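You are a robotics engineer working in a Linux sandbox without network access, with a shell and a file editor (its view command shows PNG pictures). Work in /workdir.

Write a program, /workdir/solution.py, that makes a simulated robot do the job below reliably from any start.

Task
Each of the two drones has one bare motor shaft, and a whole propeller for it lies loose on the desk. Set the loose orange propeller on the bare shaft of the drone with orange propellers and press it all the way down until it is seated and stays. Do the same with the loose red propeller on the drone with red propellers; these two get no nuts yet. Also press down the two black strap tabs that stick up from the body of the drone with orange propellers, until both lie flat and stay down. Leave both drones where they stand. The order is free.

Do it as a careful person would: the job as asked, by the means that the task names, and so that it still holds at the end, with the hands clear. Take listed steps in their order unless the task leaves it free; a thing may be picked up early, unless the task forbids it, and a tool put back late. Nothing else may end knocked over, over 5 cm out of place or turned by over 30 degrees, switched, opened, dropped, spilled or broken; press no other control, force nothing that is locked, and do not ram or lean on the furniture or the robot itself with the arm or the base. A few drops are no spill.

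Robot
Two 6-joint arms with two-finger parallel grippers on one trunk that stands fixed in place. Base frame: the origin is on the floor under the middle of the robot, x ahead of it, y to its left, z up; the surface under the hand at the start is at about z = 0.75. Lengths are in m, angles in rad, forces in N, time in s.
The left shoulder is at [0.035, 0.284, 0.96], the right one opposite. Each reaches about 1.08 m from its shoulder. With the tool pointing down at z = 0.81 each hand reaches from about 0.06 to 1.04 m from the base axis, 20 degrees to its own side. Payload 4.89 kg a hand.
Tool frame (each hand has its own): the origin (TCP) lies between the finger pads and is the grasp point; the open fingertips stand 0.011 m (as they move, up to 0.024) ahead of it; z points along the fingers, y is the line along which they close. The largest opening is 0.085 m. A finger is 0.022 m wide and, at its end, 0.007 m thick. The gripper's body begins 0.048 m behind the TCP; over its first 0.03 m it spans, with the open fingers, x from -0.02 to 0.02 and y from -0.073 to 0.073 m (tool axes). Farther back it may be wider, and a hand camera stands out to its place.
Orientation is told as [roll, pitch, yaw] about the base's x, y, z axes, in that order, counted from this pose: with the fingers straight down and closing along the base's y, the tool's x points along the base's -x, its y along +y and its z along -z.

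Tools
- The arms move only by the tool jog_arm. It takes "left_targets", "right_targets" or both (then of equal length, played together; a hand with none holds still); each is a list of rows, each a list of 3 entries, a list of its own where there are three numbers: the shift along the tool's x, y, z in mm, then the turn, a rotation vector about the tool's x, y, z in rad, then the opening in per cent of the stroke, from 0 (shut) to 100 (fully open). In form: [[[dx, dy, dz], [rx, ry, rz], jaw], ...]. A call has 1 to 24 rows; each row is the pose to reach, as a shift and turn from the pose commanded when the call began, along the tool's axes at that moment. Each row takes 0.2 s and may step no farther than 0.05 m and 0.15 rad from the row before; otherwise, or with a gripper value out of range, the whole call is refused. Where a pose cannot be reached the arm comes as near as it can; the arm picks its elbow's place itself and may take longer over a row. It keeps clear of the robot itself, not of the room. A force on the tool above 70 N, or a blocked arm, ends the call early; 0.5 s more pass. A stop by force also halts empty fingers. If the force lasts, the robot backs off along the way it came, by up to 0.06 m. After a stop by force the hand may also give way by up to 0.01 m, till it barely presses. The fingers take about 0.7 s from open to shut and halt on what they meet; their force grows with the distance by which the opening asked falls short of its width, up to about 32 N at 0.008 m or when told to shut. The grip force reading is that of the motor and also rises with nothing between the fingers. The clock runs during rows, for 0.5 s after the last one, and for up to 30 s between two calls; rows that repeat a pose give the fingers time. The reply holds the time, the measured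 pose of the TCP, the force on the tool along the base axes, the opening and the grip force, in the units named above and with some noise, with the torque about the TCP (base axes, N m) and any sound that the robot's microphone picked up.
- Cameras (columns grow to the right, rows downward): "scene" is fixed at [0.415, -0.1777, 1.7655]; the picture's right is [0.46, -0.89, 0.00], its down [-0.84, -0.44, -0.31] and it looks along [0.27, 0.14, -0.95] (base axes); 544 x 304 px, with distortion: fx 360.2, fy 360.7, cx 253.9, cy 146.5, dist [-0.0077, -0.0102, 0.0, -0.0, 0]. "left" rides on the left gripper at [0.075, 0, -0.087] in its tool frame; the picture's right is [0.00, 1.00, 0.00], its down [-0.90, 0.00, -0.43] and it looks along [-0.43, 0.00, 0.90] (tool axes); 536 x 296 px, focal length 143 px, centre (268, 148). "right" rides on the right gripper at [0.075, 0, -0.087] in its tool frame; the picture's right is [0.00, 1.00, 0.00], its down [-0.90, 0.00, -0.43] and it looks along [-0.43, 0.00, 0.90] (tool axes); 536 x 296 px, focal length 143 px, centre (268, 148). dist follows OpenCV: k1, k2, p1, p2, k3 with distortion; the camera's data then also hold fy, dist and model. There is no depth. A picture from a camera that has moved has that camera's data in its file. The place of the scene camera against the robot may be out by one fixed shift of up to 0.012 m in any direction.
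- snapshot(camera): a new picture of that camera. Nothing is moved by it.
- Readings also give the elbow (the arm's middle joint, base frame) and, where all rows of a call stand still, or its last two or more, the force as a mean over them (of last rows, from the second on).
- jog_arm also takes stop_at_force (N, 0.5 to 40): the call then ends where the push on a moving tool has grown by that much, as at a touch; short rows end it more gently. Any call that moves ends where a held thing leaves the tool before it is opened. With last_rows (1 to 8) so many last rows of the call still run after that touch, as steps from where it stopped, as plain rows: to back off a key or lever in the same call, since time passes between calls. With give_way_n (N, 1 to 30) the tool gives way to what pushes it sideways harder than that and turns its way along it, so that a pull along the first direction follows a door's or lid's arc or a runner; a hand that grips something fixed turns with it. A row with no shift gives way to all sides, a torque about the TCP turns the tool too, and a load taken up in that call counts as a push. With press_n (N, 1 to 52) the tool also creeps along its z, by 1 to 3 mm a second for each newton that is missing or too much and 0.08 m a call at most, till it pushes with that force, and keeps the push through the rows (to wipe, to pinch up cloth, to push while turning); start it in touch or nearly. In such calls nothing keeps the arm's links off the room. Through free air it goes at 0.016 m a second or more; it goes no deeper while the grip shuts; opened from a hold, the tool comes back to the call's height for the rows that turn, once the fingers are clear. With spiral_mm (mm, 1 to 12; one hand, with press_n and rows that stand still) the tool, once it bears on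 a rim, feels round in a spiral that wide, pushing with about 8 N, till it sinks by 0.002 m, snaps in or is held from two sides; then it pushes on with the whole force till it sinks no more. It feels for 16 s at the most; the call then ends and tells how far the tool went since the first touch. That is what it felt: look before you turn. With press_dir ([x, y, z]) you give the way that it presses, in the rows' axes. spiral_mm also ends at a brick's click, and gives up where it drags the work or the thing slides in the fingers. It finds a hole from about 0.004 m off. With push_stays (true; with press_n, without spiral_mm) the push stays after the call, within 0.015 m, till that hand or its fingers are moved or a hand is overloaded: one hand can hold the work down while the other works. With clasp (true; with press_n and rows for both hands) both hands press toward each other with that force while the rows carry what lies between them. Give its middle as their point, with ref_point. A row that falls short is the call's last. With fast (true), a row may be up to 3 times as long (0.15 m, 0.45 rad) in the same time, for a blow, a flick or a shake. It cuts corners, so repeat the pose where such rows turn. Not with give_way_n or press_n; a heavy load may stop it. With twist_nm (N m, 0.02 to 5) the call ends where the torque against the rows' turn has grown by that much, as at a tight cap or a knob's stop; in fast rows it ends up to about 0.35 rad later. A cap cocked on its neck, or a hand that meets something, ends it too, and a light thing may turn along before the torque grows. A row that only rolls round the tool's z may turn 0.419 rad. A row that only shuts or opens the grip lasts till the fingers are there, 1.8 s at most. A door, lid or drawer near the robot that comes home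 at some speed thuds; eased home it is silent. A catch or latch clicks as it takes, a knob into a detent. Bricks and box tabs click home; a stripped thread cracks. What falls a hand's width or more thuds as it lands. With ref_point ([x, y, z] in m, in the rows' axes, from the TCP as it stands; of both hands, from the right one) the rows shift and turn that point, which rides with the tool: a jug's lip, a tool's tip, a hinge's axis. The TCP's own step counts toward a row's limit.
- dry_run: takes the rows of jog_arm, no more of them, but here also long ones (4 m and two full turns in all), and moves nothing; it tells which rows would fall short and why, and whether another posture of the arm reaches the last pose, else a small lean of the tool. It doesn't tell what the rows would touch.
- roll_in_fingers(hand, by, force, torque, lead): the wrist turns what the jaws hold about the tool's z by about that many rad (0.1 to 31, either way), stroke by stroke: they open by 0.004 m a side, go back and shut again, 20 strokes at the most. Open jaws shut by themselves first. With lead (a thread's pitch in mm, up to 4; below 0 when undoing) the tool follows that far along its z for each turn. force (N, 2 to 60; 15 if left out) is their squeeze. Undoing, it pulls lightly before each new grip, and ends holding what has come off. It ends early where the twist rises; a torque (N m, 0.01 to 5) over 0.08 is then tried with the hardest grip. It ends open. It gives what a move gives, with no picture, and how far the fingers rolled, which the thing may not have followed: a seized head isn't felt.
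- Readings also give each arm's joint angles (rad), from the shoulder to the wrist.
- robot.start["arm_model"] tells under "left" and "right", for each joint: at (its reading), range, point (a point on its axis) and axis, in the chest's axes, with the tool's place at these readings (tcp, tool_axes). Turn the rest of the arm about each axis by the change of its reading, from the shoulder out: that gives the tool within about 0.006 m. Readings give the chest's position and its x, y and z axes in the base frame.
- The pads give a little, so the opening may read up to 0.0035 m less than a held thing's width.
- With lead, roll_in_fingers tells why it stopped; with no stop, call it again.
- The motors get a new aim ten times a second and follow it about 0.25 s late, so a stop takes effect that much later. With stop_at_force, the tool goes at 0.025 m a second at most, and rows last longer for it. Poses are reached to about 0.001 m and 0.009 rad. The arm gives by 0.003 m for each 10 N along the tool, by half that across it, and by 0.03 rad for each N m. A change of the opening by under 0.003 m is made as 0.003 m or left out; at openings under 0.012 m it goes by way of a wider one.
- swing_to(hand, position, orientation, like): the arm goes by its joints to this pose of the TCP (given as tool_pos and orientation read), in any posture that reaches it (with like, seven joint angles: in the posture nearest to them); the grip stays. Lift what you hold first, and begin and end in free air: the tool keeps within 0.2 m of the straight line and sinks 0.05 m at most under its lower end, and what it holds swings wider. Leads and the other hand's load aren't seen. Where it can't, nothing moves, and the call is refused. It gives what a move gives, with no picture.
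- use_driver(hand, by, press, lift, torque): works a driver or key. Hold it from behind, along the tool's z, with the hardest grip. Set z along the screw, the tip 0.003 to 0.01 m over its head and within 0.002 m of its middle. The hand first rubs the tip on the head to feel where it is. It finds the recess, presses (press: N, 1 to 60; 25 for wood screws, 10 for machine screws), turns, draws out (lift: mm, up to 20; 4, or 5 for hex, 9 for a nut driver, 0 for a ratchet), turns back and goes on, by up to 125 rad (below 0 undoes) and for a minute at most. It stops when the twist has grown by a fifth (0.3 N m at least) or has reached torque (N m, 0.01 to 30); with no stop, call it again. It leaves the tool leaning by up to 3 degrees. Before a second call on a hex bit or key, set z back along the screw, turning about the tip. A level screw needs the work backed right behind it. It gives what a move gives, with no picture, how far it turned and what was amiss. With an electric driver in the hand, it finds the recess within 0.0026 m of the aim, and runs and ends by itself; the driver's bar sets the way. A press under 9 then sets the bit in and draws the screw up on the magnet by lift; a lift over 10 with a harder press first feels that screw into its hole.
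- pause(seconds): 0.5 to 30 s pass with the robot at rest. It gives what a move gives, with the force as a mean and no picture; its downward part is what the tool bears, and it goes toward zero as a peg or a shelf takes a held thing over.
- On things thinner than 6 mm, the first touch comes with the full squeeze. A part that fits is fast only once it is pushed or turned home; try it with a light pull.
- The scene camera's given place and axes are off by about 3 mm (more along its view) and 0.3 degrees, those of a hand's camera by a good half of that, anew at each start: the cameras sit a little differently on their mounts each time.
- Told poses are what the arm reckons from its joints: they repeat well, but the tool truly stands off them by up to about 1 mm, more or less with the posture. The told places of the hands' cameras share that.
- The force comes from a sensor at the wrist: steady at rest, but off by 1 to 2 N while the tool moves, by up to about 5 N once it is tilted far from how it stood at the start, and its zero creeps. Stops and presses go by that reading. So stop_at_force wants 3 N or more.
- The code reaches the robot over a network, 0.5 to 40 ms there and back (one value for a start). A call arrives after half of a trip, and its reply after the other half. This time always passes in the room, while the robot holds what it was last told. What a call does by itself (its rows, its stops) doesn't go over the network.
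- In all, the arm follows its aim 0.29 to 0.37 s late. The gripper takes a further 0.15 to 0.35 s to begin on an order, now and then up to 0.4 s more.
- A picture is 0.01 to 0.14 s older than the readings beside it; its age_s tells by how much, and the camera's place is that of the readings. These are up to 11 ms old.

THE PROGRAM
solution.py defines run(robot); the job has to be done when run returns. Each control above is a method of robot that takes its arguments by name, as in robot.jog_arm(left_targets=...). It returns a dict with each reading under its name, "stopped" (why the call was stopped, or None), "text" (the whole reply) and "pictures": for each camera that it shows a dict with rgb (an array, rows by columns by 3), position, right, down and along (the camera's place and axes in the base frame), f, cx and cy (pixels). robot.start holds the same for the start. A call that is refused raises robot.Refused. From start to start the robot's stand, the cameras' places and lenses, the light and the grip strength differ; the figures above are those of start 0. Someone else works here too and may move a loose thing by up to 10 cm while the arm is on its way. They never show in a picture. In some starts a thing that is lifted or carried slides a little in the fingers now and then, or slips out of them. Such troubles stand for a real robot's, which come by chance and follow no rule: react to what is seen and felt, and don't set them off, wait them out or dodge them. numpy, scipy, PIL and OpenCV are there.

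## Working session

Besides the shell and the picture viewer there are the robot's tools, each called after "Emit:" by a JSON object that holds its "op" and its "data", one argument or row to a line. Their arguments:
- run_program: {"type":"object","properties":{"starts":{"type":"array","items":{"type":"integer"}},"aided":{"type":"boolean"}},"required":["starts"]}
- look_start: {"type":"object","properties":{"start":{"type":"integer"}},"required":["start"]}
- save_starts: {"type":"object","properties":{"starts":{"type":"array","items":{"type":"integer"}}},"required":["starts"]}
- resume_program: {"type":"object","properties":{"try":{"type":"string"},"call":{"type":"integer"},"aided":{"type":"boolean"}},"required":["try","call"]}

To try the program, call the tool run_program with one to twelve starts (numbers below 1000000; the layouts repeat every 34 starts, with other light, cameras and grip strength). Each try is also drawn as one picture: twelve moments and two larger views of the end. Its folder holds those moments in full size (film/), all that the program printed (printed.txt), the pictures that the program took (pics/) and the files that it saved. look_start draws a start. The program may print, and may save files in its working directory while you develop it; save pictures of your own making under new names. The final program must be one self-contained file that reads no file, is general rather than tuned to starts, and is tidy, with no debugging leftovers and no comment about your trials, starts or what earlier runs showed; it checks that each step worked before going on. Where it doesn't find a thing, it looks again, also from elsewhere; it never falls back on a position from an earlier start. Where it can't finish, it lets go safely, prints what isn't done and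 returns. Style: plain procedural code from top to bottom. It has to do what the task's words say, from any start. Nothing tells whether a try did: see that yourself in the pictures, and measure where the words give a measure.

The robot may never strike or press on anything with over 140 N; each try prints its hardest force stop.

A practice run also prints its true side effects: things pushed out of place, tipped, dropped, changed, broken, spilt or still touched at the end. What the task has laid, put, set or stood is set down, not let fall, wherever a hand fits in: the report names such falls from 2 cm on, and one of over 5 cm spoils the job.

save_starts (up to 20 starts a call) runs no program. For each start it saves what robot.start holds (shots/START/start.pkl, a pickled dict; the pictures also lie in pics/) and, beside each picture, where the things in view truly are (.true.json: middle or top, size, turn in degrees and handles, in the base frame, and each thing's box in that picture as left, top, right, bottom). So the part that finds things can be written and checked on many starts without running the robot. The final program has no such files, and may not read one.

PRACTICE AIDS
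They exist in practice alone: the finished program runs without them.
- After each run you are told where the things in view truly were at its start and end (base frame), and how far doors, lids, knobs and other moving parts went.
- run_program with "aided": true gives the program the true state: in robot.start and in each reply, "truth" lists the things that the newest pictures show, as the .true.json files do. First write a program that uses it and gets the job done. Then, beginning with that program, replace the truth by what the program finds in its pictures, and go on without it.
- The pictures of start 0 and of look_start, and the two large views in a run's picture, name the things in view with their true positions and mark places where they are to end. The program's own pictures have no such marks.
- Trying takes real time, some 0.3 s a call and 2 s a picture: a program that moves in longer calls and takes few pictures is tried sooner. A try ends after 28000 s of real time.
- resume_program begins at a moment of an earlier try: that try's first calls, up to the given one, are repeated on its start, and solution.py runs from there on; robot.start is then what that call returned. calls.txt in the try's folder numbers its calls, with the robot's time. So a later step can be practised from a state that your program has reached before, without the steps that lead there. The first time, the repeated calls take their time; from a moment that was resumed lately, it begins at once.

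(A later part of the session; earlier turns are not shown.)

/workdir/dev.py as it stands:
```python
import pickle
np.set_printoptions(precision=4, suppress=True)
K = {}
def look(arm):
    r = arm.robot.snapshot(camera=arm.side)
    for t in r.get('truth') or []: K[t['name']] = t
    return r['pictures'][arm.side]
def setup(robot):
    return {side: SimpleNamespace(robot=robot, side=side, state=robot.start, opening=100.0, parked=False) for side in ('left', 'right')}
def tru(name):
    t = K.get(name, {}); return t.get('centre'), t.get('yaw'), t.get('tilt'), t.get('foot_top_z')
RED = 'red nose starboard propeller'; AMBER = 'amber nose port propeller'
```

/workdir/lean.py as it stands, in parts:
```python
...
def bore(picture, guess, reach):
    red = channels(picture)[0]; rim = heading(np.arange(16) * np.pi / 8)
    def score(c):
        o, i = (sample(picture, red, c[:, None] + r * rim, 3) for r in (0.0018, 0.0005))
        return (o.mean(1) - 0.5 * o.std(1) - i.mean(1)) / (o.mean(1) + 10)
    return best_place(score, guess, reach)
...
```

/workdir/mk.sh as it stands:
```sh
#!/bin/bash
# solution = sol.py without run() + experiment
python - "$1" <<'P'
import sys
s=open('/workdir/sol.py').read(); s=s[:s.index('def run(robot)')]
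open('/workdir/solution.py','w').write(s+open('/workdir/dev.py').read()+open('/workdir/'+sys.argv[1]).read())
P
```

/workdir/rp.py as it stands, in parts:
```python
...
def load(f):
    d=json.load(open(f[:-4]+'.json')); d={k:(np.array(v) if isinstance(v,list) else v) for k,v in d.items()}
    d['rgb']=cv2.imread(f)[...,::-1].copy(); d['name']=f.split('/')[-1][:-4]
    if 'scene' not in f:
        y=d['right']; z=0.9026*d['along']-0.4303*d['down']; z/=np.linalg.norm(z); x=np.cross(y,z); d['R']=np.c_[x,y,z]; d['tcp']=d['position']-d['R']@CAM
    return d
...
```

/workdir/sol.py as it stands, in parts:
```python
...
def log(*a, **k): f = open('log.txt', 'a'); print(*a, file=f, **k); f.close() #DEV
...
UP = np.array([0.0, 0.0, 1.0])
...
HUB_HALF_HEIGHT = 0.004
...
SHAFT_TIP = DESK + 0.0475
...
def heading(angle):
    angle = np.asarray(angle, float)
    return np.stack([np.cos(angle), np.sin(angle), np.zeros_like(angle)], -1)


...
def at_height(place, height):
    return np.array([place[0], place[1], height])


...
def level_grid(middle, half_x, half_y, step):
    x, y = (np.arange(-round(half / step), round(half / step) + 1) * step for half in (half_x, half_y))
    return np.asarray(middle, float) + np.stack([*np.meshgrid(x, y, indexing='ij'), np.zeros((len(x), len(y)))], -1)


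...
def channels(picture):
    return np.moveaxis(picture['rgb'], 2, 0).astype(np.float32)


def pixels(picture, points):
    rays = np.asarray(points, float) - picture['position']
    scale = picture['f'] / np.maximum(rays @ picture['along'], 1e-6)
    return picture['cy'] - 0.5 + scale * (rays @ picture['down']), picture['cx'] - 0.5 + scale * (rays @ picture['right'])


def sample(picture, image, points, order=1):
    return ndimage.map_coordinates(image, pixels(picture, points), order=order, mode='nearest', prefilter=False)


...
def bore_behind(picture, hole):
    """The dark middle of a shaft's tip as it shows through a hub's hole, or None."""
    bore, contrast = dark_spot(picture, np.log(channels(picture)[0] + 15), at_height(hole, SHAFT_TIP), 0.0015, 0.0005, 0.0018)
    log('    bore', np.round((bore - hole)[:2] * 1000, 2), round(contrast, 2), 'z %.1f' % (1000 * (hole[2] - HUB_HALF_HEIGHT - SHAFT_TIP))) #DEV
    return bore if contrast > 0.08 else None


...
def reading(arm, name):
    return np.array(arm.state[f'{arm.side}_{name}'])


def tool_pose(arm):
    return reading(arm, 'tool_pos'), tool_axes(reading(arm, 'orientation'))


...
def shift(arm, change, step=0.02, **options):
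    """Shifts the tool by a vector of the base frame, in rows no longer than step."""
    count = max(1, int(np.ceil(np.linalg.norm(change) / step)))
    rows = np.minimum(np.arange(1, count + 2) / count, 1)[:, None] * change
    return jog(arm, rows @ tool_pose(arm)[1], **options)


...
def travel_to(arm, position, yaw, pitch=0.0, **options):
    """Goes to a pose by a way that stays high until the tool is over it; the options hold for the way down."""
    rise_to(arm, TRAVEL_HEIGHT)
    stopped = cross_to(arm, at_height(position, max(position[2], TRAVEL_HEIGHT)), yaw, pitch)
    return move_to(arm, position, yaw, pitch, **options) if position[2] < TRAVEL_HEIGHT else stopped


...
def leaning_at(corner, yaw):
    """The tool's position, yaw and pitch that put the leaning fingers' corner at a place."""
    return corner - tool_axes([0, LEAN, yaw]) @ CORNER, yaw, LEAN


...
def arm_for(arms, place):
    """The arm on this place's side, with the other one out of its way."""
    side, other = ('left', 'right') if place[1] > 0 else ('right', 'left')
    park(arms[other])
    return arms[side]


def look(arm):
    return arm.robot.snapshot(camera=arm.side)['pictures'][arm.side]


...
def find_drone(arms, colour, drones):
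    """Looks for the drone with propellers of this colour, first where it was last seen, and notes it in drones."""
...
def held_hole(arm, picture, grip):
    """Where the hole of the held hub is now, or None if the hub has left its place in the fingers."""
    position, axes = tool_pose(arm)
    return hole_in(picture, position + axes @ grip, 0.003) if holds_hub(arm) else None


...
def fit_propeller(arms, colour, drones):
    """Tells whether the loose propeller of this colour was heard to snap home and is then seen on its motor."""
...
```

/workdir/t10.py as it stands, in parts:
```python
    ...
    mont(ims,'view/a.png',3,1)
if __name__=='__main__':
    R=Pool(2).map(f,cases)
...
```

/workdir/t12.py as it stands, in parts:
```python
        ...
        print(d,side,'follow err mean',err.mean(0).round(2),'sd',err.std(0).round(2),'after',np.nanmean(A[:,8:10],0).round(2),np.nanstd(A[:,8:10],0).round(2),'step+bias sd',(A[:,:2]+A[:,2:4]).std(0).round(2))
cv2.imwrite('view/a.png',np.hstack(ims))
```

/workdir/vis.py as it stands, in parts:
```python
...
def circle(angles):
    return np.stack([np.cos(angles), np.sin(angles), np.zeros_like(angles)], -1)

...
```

```bash
cd /workdir && cat > t13.py <<'E'
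import pickle,glob,sys,numpy as np,cv2
import sol; from sol import *
sol.log=lambda *a,**k:None
SETS=[]
for d in sorted(glob.glob('runs/047_start*')):
    D=pickle.load(open(d+'/bore.pkl','rb'))
    for e in D:
        if e['inside']: SETS.append((d[9:]+' '+e['side'],[]))
        pic=e['pic']
        # where the shaft shows, against the hole, on the level of the tip
        e['true']=(e['shaft']-e['hole'])[:2]
        SETS[-1][1].append(e)
def crop(e,half=0.005,n=48):
    g=level_grid(e['hole'],half,half,2*half/n)
    return np.stack([sample(e['pic'],c,g,3) for c in channels(e['pic'])[::-1]],-1).clip(0,255).astype(np.uint8)[::-1,::-1].copy()
if __name__=='__main__':
    rows=[]
    for name,S in SETS:
        T=sorted(S[1:],key=lambda e:np.linalg.norm(e['true']))
        if len(T)<44: continue
        sel=[S[0]]+T[::3]
        row=[]
        for e in sel:
            im=cv2.resize(crop(e),(98,98),interpolation=cv2.INTER_CUBIC)
            cv2.circle(im,(int(49-e['true'][1]*9800),int(49-e['true'][0]*9800)),2,(0,255,0),-1); row.append(im)
        cv2.putText(row[0],name[5:],(0,10),0,0.4,(0,255,255)); rows.append(np.hstack(row))
    cv2.imwrite('view/a.png',np.vstack(rows[:12])); print([(n,len(S)) for n,S in SETS])
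E
python t13.py; grep -c probe runs/047*/log.txt
```

```text
[('start11 right', 45), ('start11 left', 20), ('start11 left', 45), ('start14 right', 45), ('start14 left', 45), ('start21 right', 45), ('start21 left', 45), ('start23 right', 45), ('start23 left', 45), ('start5 right', 45), ('start5 right', 45), ('start5 right', 45), ('start5 left', 45), ('start8 right', 45), ('start8 left', 45)]
runs/047_start11/log.txt:9
runs/047_start14/log.txt:9
runs/047_start21/log.txt:5
runs/047_start23/log.txt:7
runs/047_start5/log.txt:26
runs/047_start8/log.txt:14
```

View /workdir/view/a.png

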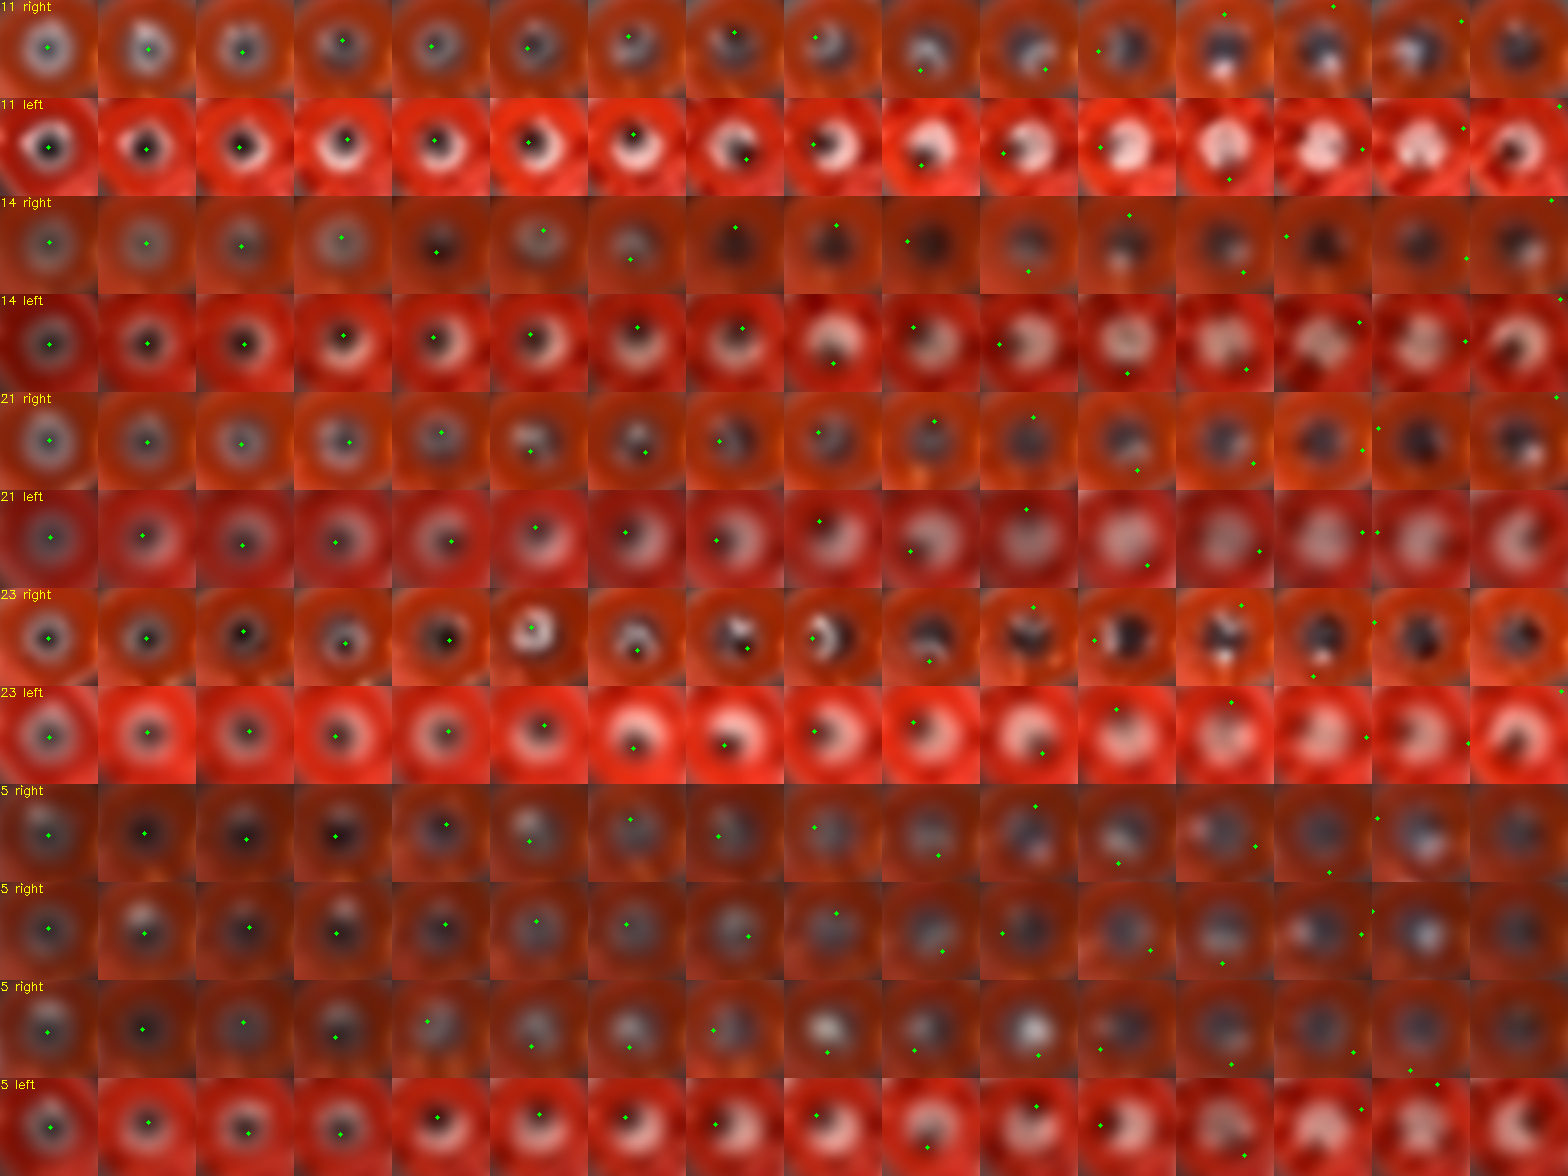

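```bash
cd /workdir && python - <<'P'
import re,glob,numpy as np,pickle
np.set_printoptions(precision=2,suppress=True)
for d in sorted(glob.glob('runs/047_start*')):
    D=[e for e in pickle.load(open(d+'/bore.pkl','rb')) if e['inside']]
    L=open(d+'/log.txt').read().split('  shaft [')[1:]
    k=0
    for blk in L:
        tip=np.array([float(x) for x in blk[:blk.index(']')].split()]); rest=blk[blk.index(']')+1:].split('\n')[0]
        pr=re.findall(r'probe (\w+) depth (\S+)',blk)
        hits=[i for i,p in enumerate(pr) if float(p[1])>8]
        if hits and k<len(D):
            print(d[9:],D[k]['side'],'misses',hits[0],'true-sighted',(D[k]['shaft']*1000-tip)[:2],rest); k+=1
A=np.array([[float(x) for x in l[l.index('P '):].split()[2:]] for f in glob.glob('runs/046*/log.txt') for l in open(f) if 'P left' in l or 'P right' in l])
for hit in (0,1):
  B=A[A[:,7]==hit]; c=B[:,:2]+B[:,2:4]; m=B[:,4:6]
  for ax in (0,1):
    X=np.c_[c[:,ax],B[:,ax],np.ones(len(c))]; w=np.linalg.lstsq(X,m[:,ax],rcond=None)[0]; print('hit',hit,'axis',ax,w,(m[:,ax]-X@w).std())
P
```

```text
start11 right misses 1 true-sighted [ 0.32 -0.11]  [0.2 0.4] 0.42 0.92
start11 left misses 1 true-sighted [-0.04 -0.21]  [-0.3 -0.4] 0.62 0.88
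start11 left misses 0 true-sighted [-0.04 -0.11]  [-0.4 -0.4] 0.6 0.89
start14 right misses 3 true-sighted [-1.1  -1.15]  [-0.1  0.4] 0.44 0.82
start14 left misses 2 true-sighted [0.19 0.14]  [0.  0.2] 0.68 0.87
start21 right misses 0 true-sighted [ 0.18 -0.39]  [0.1 0.1] 0.48 0.94
start21 left misses 0 true-sighted [-0.06  0.23]  [0.  0.2] 0.74 0.77
start23 right misses 2 true-sighted [-0.76 -0.75]  [ 0.4 -0.1] 0.43 0.9
start23 left misses 0 true-sighted [0.08 0.1 ]  [0.1 0.4] 0.71 0.79
start5 right misses 4 true-sighted [-0.56 -1.64]  [0.2 0.4] 0.35 0.74
start5 right misses 0 true-sighted [0.06 0.  ]  [-0.1  0.1] 0.36 0.84
start5 right misses 1 true-sighted [-0.38  0.04]  [-0.5  0.3] 0.36 0.78
start5 left misses 0 true-sighted [-0.13  0.12]  [-0.3  0. ] 0.74 0.78
start8 right misses 0 true-sighted [-0.64 -0.09]  [0.2 0.3] 0.41 0.82
start8 left misses 2 true-sighted [-0.14  0.48]  [0.2 0. ] 0.64 0.93
hit 0 axis 0 [ 1.41 -0.1   0.1 ] 0.3372209407999819
hit 0 axis 1 [ 1.65 -0.04 -0.07] 0.3706355666061607
hit 1 axis 0 [0.86 0.4  0.08] 0.23832523604180564
hit 1 axis 1 [ 0.73  0.68 -0.05] 0.2413987536628432
```

```bash
cd /workdir && cat > e36.py <<'E'
def run(robot):
    arms = setup(robot); rng = np.random.default_rng(0); out = []
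    for side, place, yaw in (('right', (0.745, -0.205), -0.95), ('left', (0.765, 0.209), 0.616)):
        arm = arm_for(arms, place)
        travel_to(arm, *leaning_at(at_height(place, SHAFT_TIP + 0.04), yaw))
        cmd = np.zeros(3); p0 = reading(arm, 'tool_pos')
        def go(target, tag, step=0.005, **o):
            nonlocal cmd
            shift(arm, target - cmd, step, **o); cmd = target
            out.append((side, tag, cmd.copy(), reading(arm, 'tool_pos') - p0))
        for k in range(24):
            d = np.r_[rng.uniform(-0.001, 0.001, 2), 0]
            go(d + 0.007 * UP, 'top')
            go(d + 0.0025 * UP, 'mid')
            go(d + 0.001 * UP, 'low')
            go(d - 0.002 * UP, 'in', 0.0012, stop_at_force=3)
            go(d - 0.008 * UP, 'deep', 0.0012, stop_at_force=3)
    pickle.dump(out, open('follow.pkl', 'wb'))
E
./mk.sh e36.py
```

```text
(no output)
```

Emit:
{"op": "run_program", "data": {
  "starts": [21],
  "aided": true
}}

```text
start 21: the program ran to its end; ended at 371 s after 247 calls; force stops 0; side effects: none; picture: runs/048_start21/film.png
truly, at the start (base frame, m): amber drone nose port motor middle [0.745, -0.205, 0.776], turned to -0.0 degrees (shut 0.0, open 360.0); red drone nose starboard motor middle [0.765, 0.209, 0.776], turned to 0.0 degrees (shut 0.0, open 360.0); amber drone nose strap tab middle [0.839, -0.075, 0.808], turned to 70.0 degrees (shut 0.0, open 70.0); amber drone tail strap tab middle [0.864, -0.201, 0.817], turned to 70.0 degrees (shut 0.0, open 70.0); amber nose port propeller middle [0.75, -0.396, 0.757], turned -90.0 degrees; drone video goggles middle [0.793, -0.592, 0.801], turned -20.0 degrees; red nose port propeller middle [0.74, 0.019, 0.786], turned -89.0 degrees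; red drone nose port motor middle [0.736, 0.031, 0.775], turned to 0.3 degrees (shut 0.0, open 360.0); amber tail port propeller middle [0.868, -0.221, 0.788], turned -90.0 degrees; padded pouch middle [0.92, -0.377, 0.77]; amber drone tail port motor middle [0.877, -0.228, 0.776], turned to -0.0 degrees (shut 0.0, open 360.0); red drone nose strap tab middle [0.827, 0.147, 0.796], turned to -0.0 degrees (shut 0.0, open 70.0); red drone nose battery strap middle [0.822, 0.122, 0.79], slid to -0.0 (shut -0.003, open 0.003); red-propeller drone middle [0.817, 0.109, 0.777], turned -99.0 degrees; amber drone nose battery strap middle [0.831, -0.13, 0.797], slid to -0.0 (shut -0.003, open 0.003); red nose starboard propeller middle [0.763, 0.371, 0.754], turned -90.0 degrees
truly, at the end (base frame, m): amber drone nose port motor middle [0.745, -0.205, 0.776], turned to -0.0 degrees (shut 0.0, open 360.0); red drone nose starboard motor middle [0.765, 0.209, 0.776], turned to 0.0 degrees (shut 0.0, open 360.0); amber drone nose strap tab middle [0.839, -0.075, 0.808], turned to 70.0 degrees (shut 0.0, open 70.0); amber drone tail strap tab middle [0.864, -0.201, 0.817], turned to 70.0 degrees (shut 0.0, open 70.0); red drone nose strap tab middle [0.827, 0.147, 0.796], turned to -0.0 degrees (shut 0.0, open 70.0); red drone nose battery strap middle [0.822, 0.122, 0.79], slid to -0.0 (shut -0.003, open 0.003); red-propeller drone middle [0.817, 0.109, 0.777], turned -99.0 degrees; red tail starboard propeller middle [0.894, 0.199, 0.786], turned -90.0 degrees; tied strap bundle middle [0.881, 0.247, 0.77], turned -88.0 degrees; red drone tail starboard motor middle [0.897, 0.187, 0.776], turned to -0.3 degrees (shut 0.0, open 360.0); red drone tail battery strap middle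 [0.861, 0.09, 0.792], slid to -0.0 (shut -0.003, open 0.003); red drone tail strap tab middle [0.857, 0.065, 0.797], turned to -0.0 degrees (shut 0.0, open 70.0); red drone power socket middle [0.915, 0.099, 0.807], turned to 8.0 degrees (shut -15.0, open 45.0); red drone power wires middle [0.904, 0.094, 0.788], turned to -0.0 degrees (shut -10.0, open 10.0); red nose port propeller middle [0.74, 0.019, 0.786], turned -89.0 degrees; red nose starboard propeller middle [0.763, 0.371, 0.754], turned -90.0 degrees
truly, parts that move: amber drone nose port motor turns from 0 (shut) to 360 (open) degrees: -0 at the start, -0 to -0 on the way, -0 at the end; red drone nose starboard motor turns from 0 (shut) to 360 (open) degrees: 0 at the start, 0 to 0 on the way, 0 at the end; amber drone nose strap tab turns from 0 (shut) to 70 (open) degrees: 70 at the start, 70 to 70 on the way, 70 at the end; amber drone tail strap tab turns from 0 (shut) to 70 (open) degrees: 70 at the start, 70 to 70 on the way, 70 at the end; red drone nose port motor turns from 0 (shut) to 360 (open) degrees: 0.3 at the start, 0.3 to 0.3 on the way, 0.3 at the end; amber drone tail port motor turns from 0 (shut) to 360 (open) degrees: -0 at the start, -0 to -0 on the way, -0 at the end; red drone nose strap tab turns from 0 (shut) to 70 (open) degrees: -0 at the start, -0 to -0 on the way, -0 at the end; red drone nose battery strap slides from -3 (shut) to 3 (open) mm: -0 at the start, -0 to -0 on the way, -0 at the end
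```

```bash
cd /workdir && python - <<'P'
import pickle,numpy as np
np.set_printoptions(precision=2,suppress=True,linewidth=160)
O=pickle.load(open('runs/048_start21/follow.pkl','rb'))
for side in ('right','left'):
    E=np.array([(m-c)*1000 for s,t,c,m in O if s==side]).reshape(-1,5,3); C=np.array([c*1000 for s,t,c,m in O if s==side]).reshape(-1,5,3)
    print(side,'mean',E.mean(0).tolist().__repr__()[:0],E.mean(0).ravel(),'\n sd',E.std(0).ravel())
    dC=np.diff(C[:,0,:2],axis=0,prepend=[[0,0]])
    for k in range(12): print(dC[k],E[k,:,0],E[k,:,1])
P
```

```text
right mean  [-0.08  0.29  0.38 -0.2   0.31  0.18 -0.2   0.3   0.25 -0.16  0.38  0.14 -0.09  0.39  0.15] 
 sd [0.34 0.49 0.26 0.3  0.44 0.26 0.36 0.45 0.25 0.35 0.5  0.25 0.36 0.43 0.2 ]
[ 0.27 -0.46] [ 0.33 -0.07  0.03  0.23  0.23] [ 0.16 -0.04 -0.24 -0.34  0.06]
[-1.19 -0.51] [ 0.02  0.12 -0.18  0.12  0.12] [-0.03 -0.03  0.07 -0.03  0.17]
[1.54 1.79] [0.17 0.07 0.27 0.17 0.27] [-0.43 -0.43 -0.33 -0.23 -0.13]
[-0.41 -0.37] [0.69 0.49 0.59 0.39 0.89] [0.24 0.24 0.14 0.34 0.24]
[-0.13  0.41] [0.21 0.31 0.21 0.31 0.11] [-0.07  0.13  0.13 -0.07  0.33]
[ 0.54 -1.86] [-0.13 -0.43 -0.33 -0.33 -0.13] [-0.31 -0.11 -0.21 -0.01 -0.01]
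[0.08 0.06] [-0.21 -0.31 -0.51 -0.21 -0.11] [-0.37 -0.07 -0.27 -0.17  0.03]
[-0.26  0.28] [ 0.14 -0.16  0.04 -0.16  0.14] [-0.25 -0.35 -0.25 -0.25 -0.35]
[0.27 0.73] [-0.03  0.17  0.27  0.37  0.27] [-0.18 -0.18 -0.08  0.02  0.02]
[-1.13 -0.24] [ 0.   0.   0.1  0.1 -0.1] [-0.25 -0.15 -0.25  0.05 -0.05]
[-0.54 -0.6 ] [ 0.24 -0.26  0.04 -0.26 -0.16] [-0.15  0.05 -0.05 -0.05  0.05]
[1.28 1.05] [0.56 0.16 0.16 0.16 0.46] [0.51 0.51 0.41 0.71 0.41]
left mean  [-0.18 -1.48 -0.37 -0.16 -1.52 -0.28 -0.14 -1.5  -0.45 -0.11 -1.5  -0.47 -0.18 -1.5  -0.45] 
 sd [0.37 0.88 0.24 0.37 0.9  0.23 0.35 0.9  0.22 0.33 0.87 0.28 0.32 0.88 0.26]
[-0.83  0.67] [0.13 0.33 0.23 0.33 0.03] [-0.37 -0.57 -0.57 -0.37 -0.57]
[ 1.41 -1.19] [-0.07 -0.07 -0.17 -0.07 -0.17] [0.22 0.52 0.42 0.42 0.32]
[ 0.18 -0.36] [-0.05  0.05  0.15 -0.05  0.15] [-0.32 -0.52 -0.22 -0.22 -0.12]
[-1.08  0.18] [ 0.53  0.43  0.43  0.43 -0.27] [-0.1 -0.2 -0.1 -0.8 -0.5]
[0.23 1.29] [ 0.1  0.1  0.1 -0.   0.1] [-0.99 -0.89 -0.99 -0.79 -0.89]
[-0.44 -1.49] [ 0.04 -0.16  0.24  0.24  0.04] [-0.6 -0.9 -0.7 -0.8 -0.7]
[0.35 0.29] [-0.31 -0.21 -0.21 -0.01 -0.21] [-1.1 -1.2 -1.3 -1.  -1.2]
[-0.63  0.76] [0.02 0.12 0.12 0.12 0.22] [-0.66 -0.56 -0.56 -0.46 -0.66]
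[0.42 0.18] [-0.1 -0.1 -0.1  0.   0. ] [-0.64 -0.74 -0.84 -0.94 -0.64]
[-0.2   0.54] [ 0.4  0.2  0.3  0.4 -0.3] [-1.48 -1.38 -1.28 -1.38 -1.08]
[ 0.33 -1.67] [-0.23 -0.33 -0.13 -0.33 -0.43] [-1.61 -1.51 -1.61 -1.71 -1.61]
[0.53 1.64] [ 0.14  0.14 -0.06 -0.16  0.14] [-1.55 -1.75 -1.65 -1.65 -1.85]
```

```bash
cd /workdir && cat > e37.py <<'E'
DATA = []
_thread = thread_onto
_sight = sight_shaft
LAST = {}
def sight_shaft(arm, guess, yaw):
    LAST['tip'] = _sight(arm, guess, yaw); return LAST['tip']
def thread_onto(arm, grip):
    shaft = LAST['tip']; ahead = heading(reading(arm, 'orientation')[2]); rng = np.random.default_rng(2)
    for k in range(15):
        d = [0.011, 0.013, 0.015, 0.018, 0.022][k % 5]
        aim = shaft - d * ahead + np.r_[rng.uniform(-0.0012, 0.0012, 2), 0] + (HUB_HALF_HEIGHT + 0.007) * UP
        p, a = tool_pose(arm)
        shift(arm, aim - (p + a @ grip), 0.005)
        pic = look(arm); hole = held_hole(arm, pic, grip)
        if hole is None: return False
        DATA.append(dict(side=arm.side, pic=pic, hole=hole, shaft=shaft, d=d))
    pickle.dump(DATA, open('win.pkl', 'wb'))
    return False
ATTEMPTS = 1
def run(robot):
    arms = setup(robot); drones = {}
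    find_drone(arms, 'orange', drones); find_drone(arms, 'red', drones)
    for colour in ('orange', 'red'): fit_propeller(arms, colour, drones)
E
./mk.sh e37.py; python - <<'P'
from t13 import *
np.set_printoptions(precision=2,suppress=True)
for name,S in SETS:
    E=[]
    for e in S[1:]:
        if np.linalg.norm(e['true'])<0.0012:
            b=bore_behind(e['pic'],e['hole'])
            if b is not None: E.append(np.r_[e['true'],(b-e['hole'])[:2]]*1000)
    E=np.array(E); print(name,len(E),'slope',(E[:,:2]*E[:,2:]).sum()/(E[:,:2]**2).sum().round(2),'bias',(E[:,2:]-E[:,:2]).mean(0),'sd',(E[:,2:]-E[:,:2]).std(0))
P
```

```text
start11 right 13 slope 0.6581229997997833 bias [-0.01 -0.29] sd [0.17 0.13]Traceback (most recent call last):
  File "<stdin>", line 9, in <module>
IndexError: too many indices for array: array is 1-dimensional, but 2 were indexed
```

Emit:
{"op": "run_program", "data": {
  "starts": [5,14,23,8],
  "aided": true
}}

```text
start 5: the program ran to its end; ended at 138 s after 124 calls; force stops 0; side effects: none; picture: runs/049_start5/film.png
truly, at the start (base frame, m): amber drone nose port motor middle [0.695, -0.155, 0.776], turned to -0.0 degrees (shut 0.0, open 360.0); red drone nose starboard motor middle [0.715, 0.259, 0.776], turned to 0.0 degrees (shut 0.0, open 360.0); amber drone nose strap tab middle [0.789, -0.025, 0.808], turned to 70.0 degrees (shut 0.0, open 70.0); amber drone tail strap tab middle [0.814, -0.151, 0.817], turned to 70.0 degrees (shut 0.0, open 70.0); amber tail port propeller middle [0.818, -0.171, 0.788], turned -90.0 degrees; amber nose port propeller middle [0.7, -0.346, 0.757], turned -90.0 degrees; amber drone nose battery strap middle [0.781, -0.08, 0.797], slid to -0.0 (shut -0.003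, open 0.003); amber drone tail port motor middle [0.827, -0.178, 0.776], turned to -0.0 degrees (shut 0.0, open 360.0); amber drone tail battery strap middle [0.823, -0.096, 0.797], slid to -0.0 (shut -0.003, open 0.003); amber-propeller drone middle [0.775, -0.076, 0.777], turned -99.0 degrees; amber drone power socket middle [0.871, -0.099, 0.805], turned to 32.0 degrees (shut -15.0, open 45.0); red drone nose strap tab middle [0.777, 0.197, 0.796], turned to -0.0 degrees (shut 0.0, open 70.0); amber drone power wires middle [0.86, -0.091, 0.787], turned to -0.0 degrees (shut -10.0, open 10.0); padded pouch middle [0.87, -0.327, 0.77]; red drone nose battery strap middle [0.772, 0.172, 0.79], slid to -0.0 (shut -0.003, open 0.003); red nose starboard propeller middle [0.713, 0.421, 0.754], turned -90.0 degrees
truly, at the end (base frame, m): amber drone nose port motor middle [0.695, -0.155, 0.776], turned to -0.0 degrees (shut 0.0, open 360.0); red drone nose starboard motor middle [0.715, 0.259, 0.776], turned to 0.0 degrees (shut 0.0, open 360.0); amber drone nose strap tab middle [0.789, -0.025, 0.808], turned to 70.0 degrees (shut 0.0, open 70.0); amber drone tail strap tab middle [0.814, -0.151, 0.817], turned to 70.0 degrees (shut 0.0, open 70.0); red nose starboard propeller middle [0.715, 0.418, 0.754], turned -91.0 degrees; tied strap bundle middle [0.831, 0.297, 0.77], turned -88.0 degrees; yellow battery black lead middle [0.893, 0.548, 0.758]; red tail starboard propeller middle [0.845, 0.249, 0.786], turned -90.0 degrees; yellow battery red lead middle [0.901, 0.549, 0.762]; red drone tail starboard motor middle [0.847, 0.237, 0.776], turned to -0.3 degrees (shut 0.0, open 360.0); red drone nose strap tab middle [0.777, 0.197, 0.796], turned to -0.0 degrees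 (shut 0.0, open 70.0); neck strap middle [0.93, 0.31, 0.763], its own corners [[0.939, 0.438, 0.751], [0.87, 0.351, 0.753], [0.87, 0.351, 0.774], [0.942, 0.439, 0.772]], 36% lying open; red drone nose battery strap middle [0.772, 0.172, 0.79], slid to -0.0 (shut -0.003, open 0.003); red-propeller drone middle [0.767, 0.159, 0.777], turned -99.0 degrees; blue battery plug middle [0.989, 0.474, 0.754], turned -180.0 degrees; yellow battery middle [0.895, 0.65, 0.768], turned -90.0 degrees
truly, parts that move: amber drone nose port motor turns from 0 (shut) to 360 (open) degrees: -0 at the start, -0 to -0 on the way, -0 at the end; red drone nose starboard motor turns from 0 (shut) to 360 (open) degrees: 0 at the start, 0 to 0 on the way, 0 at the end; amber drone nose strap tab turns from 0 (shut) to 70 (open) degrees: 70 at the start, 70 to 70 on the way, 70 at the end; amber drone tail strap tab turns from 0 (shut) to 70 (open) degrees: 70 at the start, 70 to 70 on the way, 70 at the end; amber drone nose battery strap slides from -3 (shut) to 3 (open) mm: -0 at the start, -0 to -0 on the way, -0 at the end; amber drone tail port motor turns from 0 (shut) to 360 (open) degrees: -0 at the start, -0 to -0 on the way, -0 at the end; amber drone tail battery strap slides from -3 (shut) to 3 (open) mm: -0 at the start, -0 to -0 on the way, -0 at the end; amber drone power socket turns from -15 (shut) to 45 (open) degrees: 32 at the start, 32 to 32 on the way, 32 at the end

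start 14: the program ran to its end; ended at 138 s after 124 calls; force stops 0; side effects: none; picture: runs/049_start14/film.png
truly, at the start (base frame, m): amber drone nose port motor middle [0.745, -0.205, 0.776], turned to -0.0 degrees (shut 0.0, open 360.0); red drone nose starboard motor middle [0.765, 0.209, 0.776], turned to 0.0 degrees (shut 0.0, open 360.0); amber drone nose strap tab middle [0.839, -0.075, 0.808], turned to 70.0 degrees (shut 0.0, open 70.0); amber drone tail strap tab middle [0.864, -0.201, 0.817], turned to 70.0 degrees (shut 0.0, open 70.0); red drone nose strap tab middle [0.827, 0.147, 0.796], turned to -0.0 degrees (shut 0.0, open 70.0); red nose starboard propeller middle [0.763, 0.371, 0.754], turned -90.0 degrees; red drone nose battery strap middle [0.822, 0.122, 0.79], slid to -0.0 (shut -0.003, open 0.003); tied strap bundle middle [0.881, 0.247, 0.77], turned -88.0 degrees; red tail starboard propeller middle [0.894, 0.199, 0.786], turned -90.0 degrees; red-propeller drone middle [0.817, 0.109, 0.777], turned -99.0 degrees; red drone tail starboard motor middle [0.897, 0.187, 0.776], turned to -0.3 degrees (shut 0.0, open 360.0); red drone tail battery strap middle [0.861, 0.09, 0.792], slid to -0.0 (shut -0.003, open 0.003); propeller nut middle [0.736, 0.031, 0.793], turned -89.0 degrees; red nose port propeller middle [0.74, 0.019, 0.786], turned -89.0 degrees; red drone tail strap tab middle [0.857, 0.065, 0.797], turned to -0.0 degrees (shut 0.0, open 70.0); red drone nose port motor middle [0.736, 0.031, 0.775], turned to 0.3 degrees (shut 0.0, open 360.0)
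truly, at the end (base frame, m): amber drone nose port motor middle [0.745, -0.205, 0.776], turned to -0.0 degrees (shut 0.0, open 360.0); red drone nose starboard motor middle [0.765, 0.209, 0.776], turned to 0.0 degrees (shut 0.0, open 360.0); amber drone nose strap tab middle [0.839, -0.075, 0.808], turned to 70.0 degrees (shut 0.0, open 70.0); amber drone tail strap tab middle [0.864, -0.201, 0.817], turned to 70.0 degrees (shut 0.0, open 70.0); red nose starboard propeller middle [0.766, 0.369, 0.754], turned -93.0 degrees; tied strap bundle middle [0.881, 0.247, 0.77], turned -88.0 degrees; yellow battery plug middle [0.949, 0.424, 0.754], turned -180.0 degrees; red tail starboard propeller middle [0.894, 0.199, 0.786], turned -90.0 degrees; red drone tail starboard motor middle [0.897, 0.187, 0.776], turned to -0.3 degrees (shut 0.0, open 360.0); red drone nose strap tab middle [0.827, 0.147, 0.796], turned to -0.0 degrees (shut 0.0, open 70.0); neck strap middle [0.98, 0.26, 0.763], its own corners [[0.989, 0.389, 0.751], [0.92, 0.301, 0.753], [0.92, 0.301, 0.774], [0.992, 0.389, 0.772]], 36% lying open; red drone nose battery strap middle [0.822, 0.122, 0.79], slid to -0.0 (shut -0.003, open 0.003); red-propeller drone middle [0.817, 0.109, 0.777], turned -99.0 degrees; blue battery plug middle [1.039, 0.424, 0.754], turned -180.0 degrees; second speaker middle [1.078, 0.3, 0.837], turned -86.0 degrees; blue battery black lead middle [1.033, 0.499, 0.758]
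truly, parts that move: amber drone nose port motor turns from 0 (shut) to 360 (open) degrees: -0 at the start, -0 to -0 on the way, -0 at the end; red drone nose starboard motor turns from 0 (shut) to 360 (open) degrees: 0 at the start, 0 to 0 on the way, 0 at the end; amber drone nose strap tab turns from 0 (shut) to 70 (open) degrees: 70 at the start, 70 to 70 on the way, 70 at the end; amber drone tail strap tab turns from 0 (shut) to 70 (open) degrees: 70 at the start, 70 to 70 on the way, 70 at the end; red drone nose strap tab turns from 0 (shut) to 70 (open) degrees: -0 at the start, -0 to -0 on the way, -0 at the end; red drone nose battery strap slides from -3 (shut) to 3 (open) mm: -0 at the start, -0 to -0 on the way, -0 at the end; red drone tail starboard motor turns from 0 (shut) to 360 (open) degrees: -0.3 at the start, -0.3 to -0.3 on the way, -0.3 at the end; red drone tail battery strap slides from -3 (shut) to 3 (open) mm: -0 at the start, -0 to -0 on the way, -0 at the end

start 23: the program ran to its end; ended at 149 s after 126 calls; force stops 0; side effects: none; picture: runs/049_start23/film.png
truly, at the start (base frame, m): amber drone nose port motor middle [0.745, -0.205, 0.776], turned to -0.0 degrees (shut 0.0, open 360.0); red drone nose starboard motor middle [0.765, 0.209, 0.776], turned to 0.0 degrees (shut 0.0, open 360.0); amber drone nose strap tab middle [0.839, -0.075, 0.808], turned to 70.0 degrees (shut 0.0, open 70.0); amber drone tail strap tab middle [0.864, -0.201, 0.817], turned to 70.0 degrees (shut 0.0, open 70.0); red drone nose strap tab middle [0.827, 0.147, 0.796], turned to -0.0 degrees (shut 0.0, open 70.0); red drone nose battery strap middle [0.822, 0.122, 0.79], slid to -0.0 (shut -0.003, open 0.003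); red nose port propeller middle [0.74, 0.019, 0.786], turned -89.0 degrees; red-propeller drone middle [0.817, 0.109, 0.777], turned -99.0 degrees; red drone nose port motor middle [0.736, 0.031, 0.775], turned to 0.3 degrees (shut 0.0, open 360.0); amber nose port propeller middle [0.75, -0.396, 0.757], turned -90.0 degrees; red drone tail battery strap middle [0.861, 0.09, 0.792], slid to -0.0 (shut -0.003, open 0.003); red drone tail strap tab middle [0.857, 0.065, 0.797], turned to -0.0 degrees (shut 0.0, open 70.0); red tail starboard propeller middle [0.894, 0.199, 0.786], turned -90.0 degrees; red drone tail starboard motor middle [0.897, 0.187, 0.776], turned to -0.3 degrees (shut 0.0, open 360.0); tied strap bundle middle [0.881, 0.246, 0.77], turned -88.0 degrees; amber nose starboard propeller middle [0.777, -0.012, 0.788], turned -90.0 degrees
truly, at the end (base frame, m): amber drone nose port motor middle [0.745, -0.205, 0.776], turned to -0.0 degrees (shut 0.0, open 360.0); red drone nose starboard motor middle [0.765, 0.209, 0.776], turned to 0.0 degrees (shut 0.0, open 360.0); amber drone nose strap tab middle [0.839, -0.075, 0.808], turned to 70.0 degrees (shut 0.0, open 70.0); amber drone tail strap tab middle [0.864, -0.201, 0.817], turned to 70.0 degrees (shut 0.0, open 70.0); red nose starboard propeller middle [0.764, 0.369, 0.754], turned -90.0 degrees; tied strap bundle middle [0.881, 0.246, 0.77], turned -88.0 degrees; yellow battery plug middle [0.949, 0.424, 0.754], turned -180.0 degrees; red tail starboard propeller middle [0.894, 0.199, 0.786], turned -90.0 degrees; red drone tail starboard motor middle [0.897, 0.187, 0.776], turned to -0.3 degrees (shut 0.0, open 360.0); red drone nose strap tab middle [0.827, 0.147, 0.796], turned to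 -0.0 degrees (shut 0.0, open 70.0); neck strap middle [0.98, 0.26, 0.763], its own corners [[0.989, 0.388, 0.751], [0.92, 0.301, 0.753], [0.92, 0.301, 0.774], [0.992, 0.389, 0.772]], 36% lying open; red drone nose battery strap middle [0.822, 0.122, 0.79], slid to -0.0 (shut -0.003, open 0.003); red-propeller drone middle [0.817, 0.109, 0.777], turned -99.0 degrees; blue battery plug middle [1.039, 0.424, 0.754], turned -180.0 degrees; blue battery black lead middle [1.033, 0.498, 0.758]; second speaker middle [1.078, 0.3, 0.837], turned -86.0 degrees
truly, parts that move: amber drone nose port motor turns from 0 (shut) to 360 (open) degrees: -0 at the start, -0 to -0 on the way, -0 at the end; red drone nose starboard motor turns from 0 (shut) to 360 (open) degrees: 0 at the start, 0 to 0 on the way, 0 at the end; amber drone nose strap tab turns from 0 (shut) to 70 (open) degrees: 70 at the start, 70 to 70 on the way, 70 at the end; amber drone tail strap tab turns from 0 (shut) to 70 (open) degrees: 70 at the start, 70 to 70 on the way, 70 at the end; red drone nose strap tab turns from 0 (shut) to 70 (open) degrees: -0 at the start, -0 to -0 on the way, -0 at the end; red drone nose battery strap slides from -3 (shut) to 3 (open) mm: -0 at the start, -0 to -0 on the way, -0 at the end; red drone nose port motor turns from 0 (shut) to 360 (open) degrees: 0.3 at the start, 0.3 to 0.3 on the way, 0.3 at the end; red drone tail battery strap slides from -3 (shut) to 3 (open) mm: -0 at the start, -0 to -0 on the way, -0 at the end

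start 8: the program ran to its end; ended at 143 s after 124 calls; force stops 0; side effects: none; picture: runs/049_start8/film.png
truly, at the start (base frame, m): amber drone nose port motor middle [0.745, -0.255, 0.776], turned to -0.0 degrees (shut 0.0, open 360.0); red drone nose starboard motor middle [0.765, 0.159, 0.776], turned to 0.0 degrees (shut 0.0, open 360.0); amber drone nose strap tab middle [0.839, -0.125, 0.808], turned to 70.0 degrees (shut 0.0, open 70.0); amber drone tail strap tab middle [0.864, -0.251, 0.817], turned to 70.0 degrees (shut 0.0, open 70.0); red nose port propeller middle [0.74, -0.031, 0.786], turned -89.0 degrees; amber nose port propeller middle [0.75, -0.446, 0.757], turned -90.0 degrees; red drone nose port motor middle [0.736, -0.019, 0.775], turned to 0.3 degrees (shut 0.0, open 360.0); red drone nose strap tab middle [0.827, 0.097, 0.796], turned to -0.0 degrees (shut 0.0, open 70.0); red drone nose battery strap middle [0.822, 0.072, 0.79], slid to -0.0 (shut -0.003, open 0.003); amber drone nose battery strap middle [0.831, -0.18, 0.797], slid to -0.0 (shut -0.003, open 0.003); red-propeller drone middle [0.817, 0.059, 0.777], turned -99.0 degrees; amber-propeller drone middle [0.825, -0.176, 0.777], turned -99.0 degrees; amber nose starboard propeller middle [0.777, -0.062, 0.788], turned -90.0 degrees; amber tail port propeller middle [0.868, -0.271, 0.788], turned -90.0 degrees; amber drone nose starboard motor middle [0.773, -0.074, 0.776], turned to -0.1 degrees (shut 0.0, open 360.0); amber drone tail battery strap middle [0.873, -0.196, 0.797], slid to -0.0 (shut -0.003, open 0.003)
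truly, at the end (base frame, m): amber drone nose port motor middle [0.745, -0.255, 0.776], turned to -0.0 degrees (shut 0.0, open 360.0); red drone nose starboard motor middle [0.765, 0.159, 0.776], turned to 0.0 degrees (shut 0.0, open 360.0); amber drone nose strap tab middle [0.839, -0.125, 0.808], turned to 70.0 degrees (shut 0.0, open 70.0); amber drone tail strap tab middle [0.864, -0.251, 0.817], turned to 70.0 degrees (shut 0.0, open 70.0); red nose starboard propeller middle [0.761, 0.321, 0.754], turned -92.0 degrees; tied strap bundle middle [0.881, 0.196, 0.77], turned -88.0 degrees; yellow battery plug middle [0.949, 0.374, 0.754], turned -180.0 degrees; yellow battery black lead middle [0.943, 0.448, 0.758]; yellow battery red lead middle [0.951, 0.449, 0.762]; red tail starboard propeller middle [0.894, 0.149, 0.786], turned -90.0 degrees; red drone nose strap tab middle [0.827, 0.097, 0.796], turned to -0.0 degrees (shut 0.0, open 70.0); red drone tail starboard motor middle [0.897, 0.137, 0.776], turned to -0.3 degrees (shut 0.0, open 360.0); neck strap middle [0.98, 0.21, 0.763], its own corners [[0.989, 0.338, 0.751], [0.92, 0.251, 0.753], [0.92, 0.251, 0.774], [0.992, 0.339, 0.772]], 36% lying open; red drone nose battery strap middle [0.822, 0.072, 0.79], slid to -0.0 (shut -0.003, open 0.003); red-propeller drone middle [0.817, 0.059, 0.777], turned -99.0 degrees; blue battery plug middle [1.039, 0.374, 0.754], turned -180.0 degrees
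truly, parts that move: amber drone nose port motor turns from 0 (shut) to 360 (open) degrees: -0 at the start, -0 to -0 on the way, -0 at the end; red drone nose starboard motor turns from 0 (shut) to 360 (open) degrees: 0 at the start, 0 to 0 on the way, 0 at the end; amber drone nose strap tab turns from 0 (shut) to 70 (open) degrees: 70 at the start, 70 to 70 on the way, 70 at the end; amber drone tail strap tab turns from 0 (shut) to 70 (open) degrees: 70 at the start, 70 to 70 on the way, 70 at the end; red drone nose port motor turns from 0 (shut) to 360 (open) degrees: 0.3 at the start, 0.3 to 0.3 on the way, 0.3 at the end; red drone nose strap tab turns from 0 (shut) to 70 (open) degrees: -0 at the start, -0 to -0 on the way, -0 at the end; red drone nose battery strap slides from -3 (shut) to 3 (open) mm: -0 at the start, -0 to -0 on the way, -0 at the end; amber drone nose battery strap slides from -3 (shut) to 3 (open) mm: -0 at the start, -0 to -0 on the way, -0 at the end
```

```bash
cd /workdir && cat > t14.py <<'E'
import pickle,glob,sys,numpy as np,cv2
import sol; from sol import *
sol.log=lambda *a,**k:None
W={}
for d in sorted(glob.glob('runs/049_start*')):
    for e in pickle.load(open(d+'/win.pkl','rb')): W.setdefault(d[14:]+' '+e['side'],[]).append(e)
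if __name__=='__main__':
    rows=[]
    for name,S in W.items():
        row=[]
        for e in S[:5]:
            r,c=pixels(e['pic'],e['shaft']); im=cv2.resize(e['pic']['rgb'][170:218,250:286,::-1].copy(),None,fx=4,fy=4,interpolation=cv2.INTER_CUBIC)
            cv2.circle(im,(int((c+.5-250)*4),int((r+.5-170)*4)),1,(0,255,0),-1); row.append(im)
        cv2.putText(row[0],name,(0,12),0,0.5,(0,255,255)); rows.append(np.hstack(row))
    cv2.imwrite('view/a.png',np.vstack([np.hstack(rows[i:i+2]) for i in range(0,len(rows)-1,2)]))
E
python t14.py
```

```text
(no output)
```

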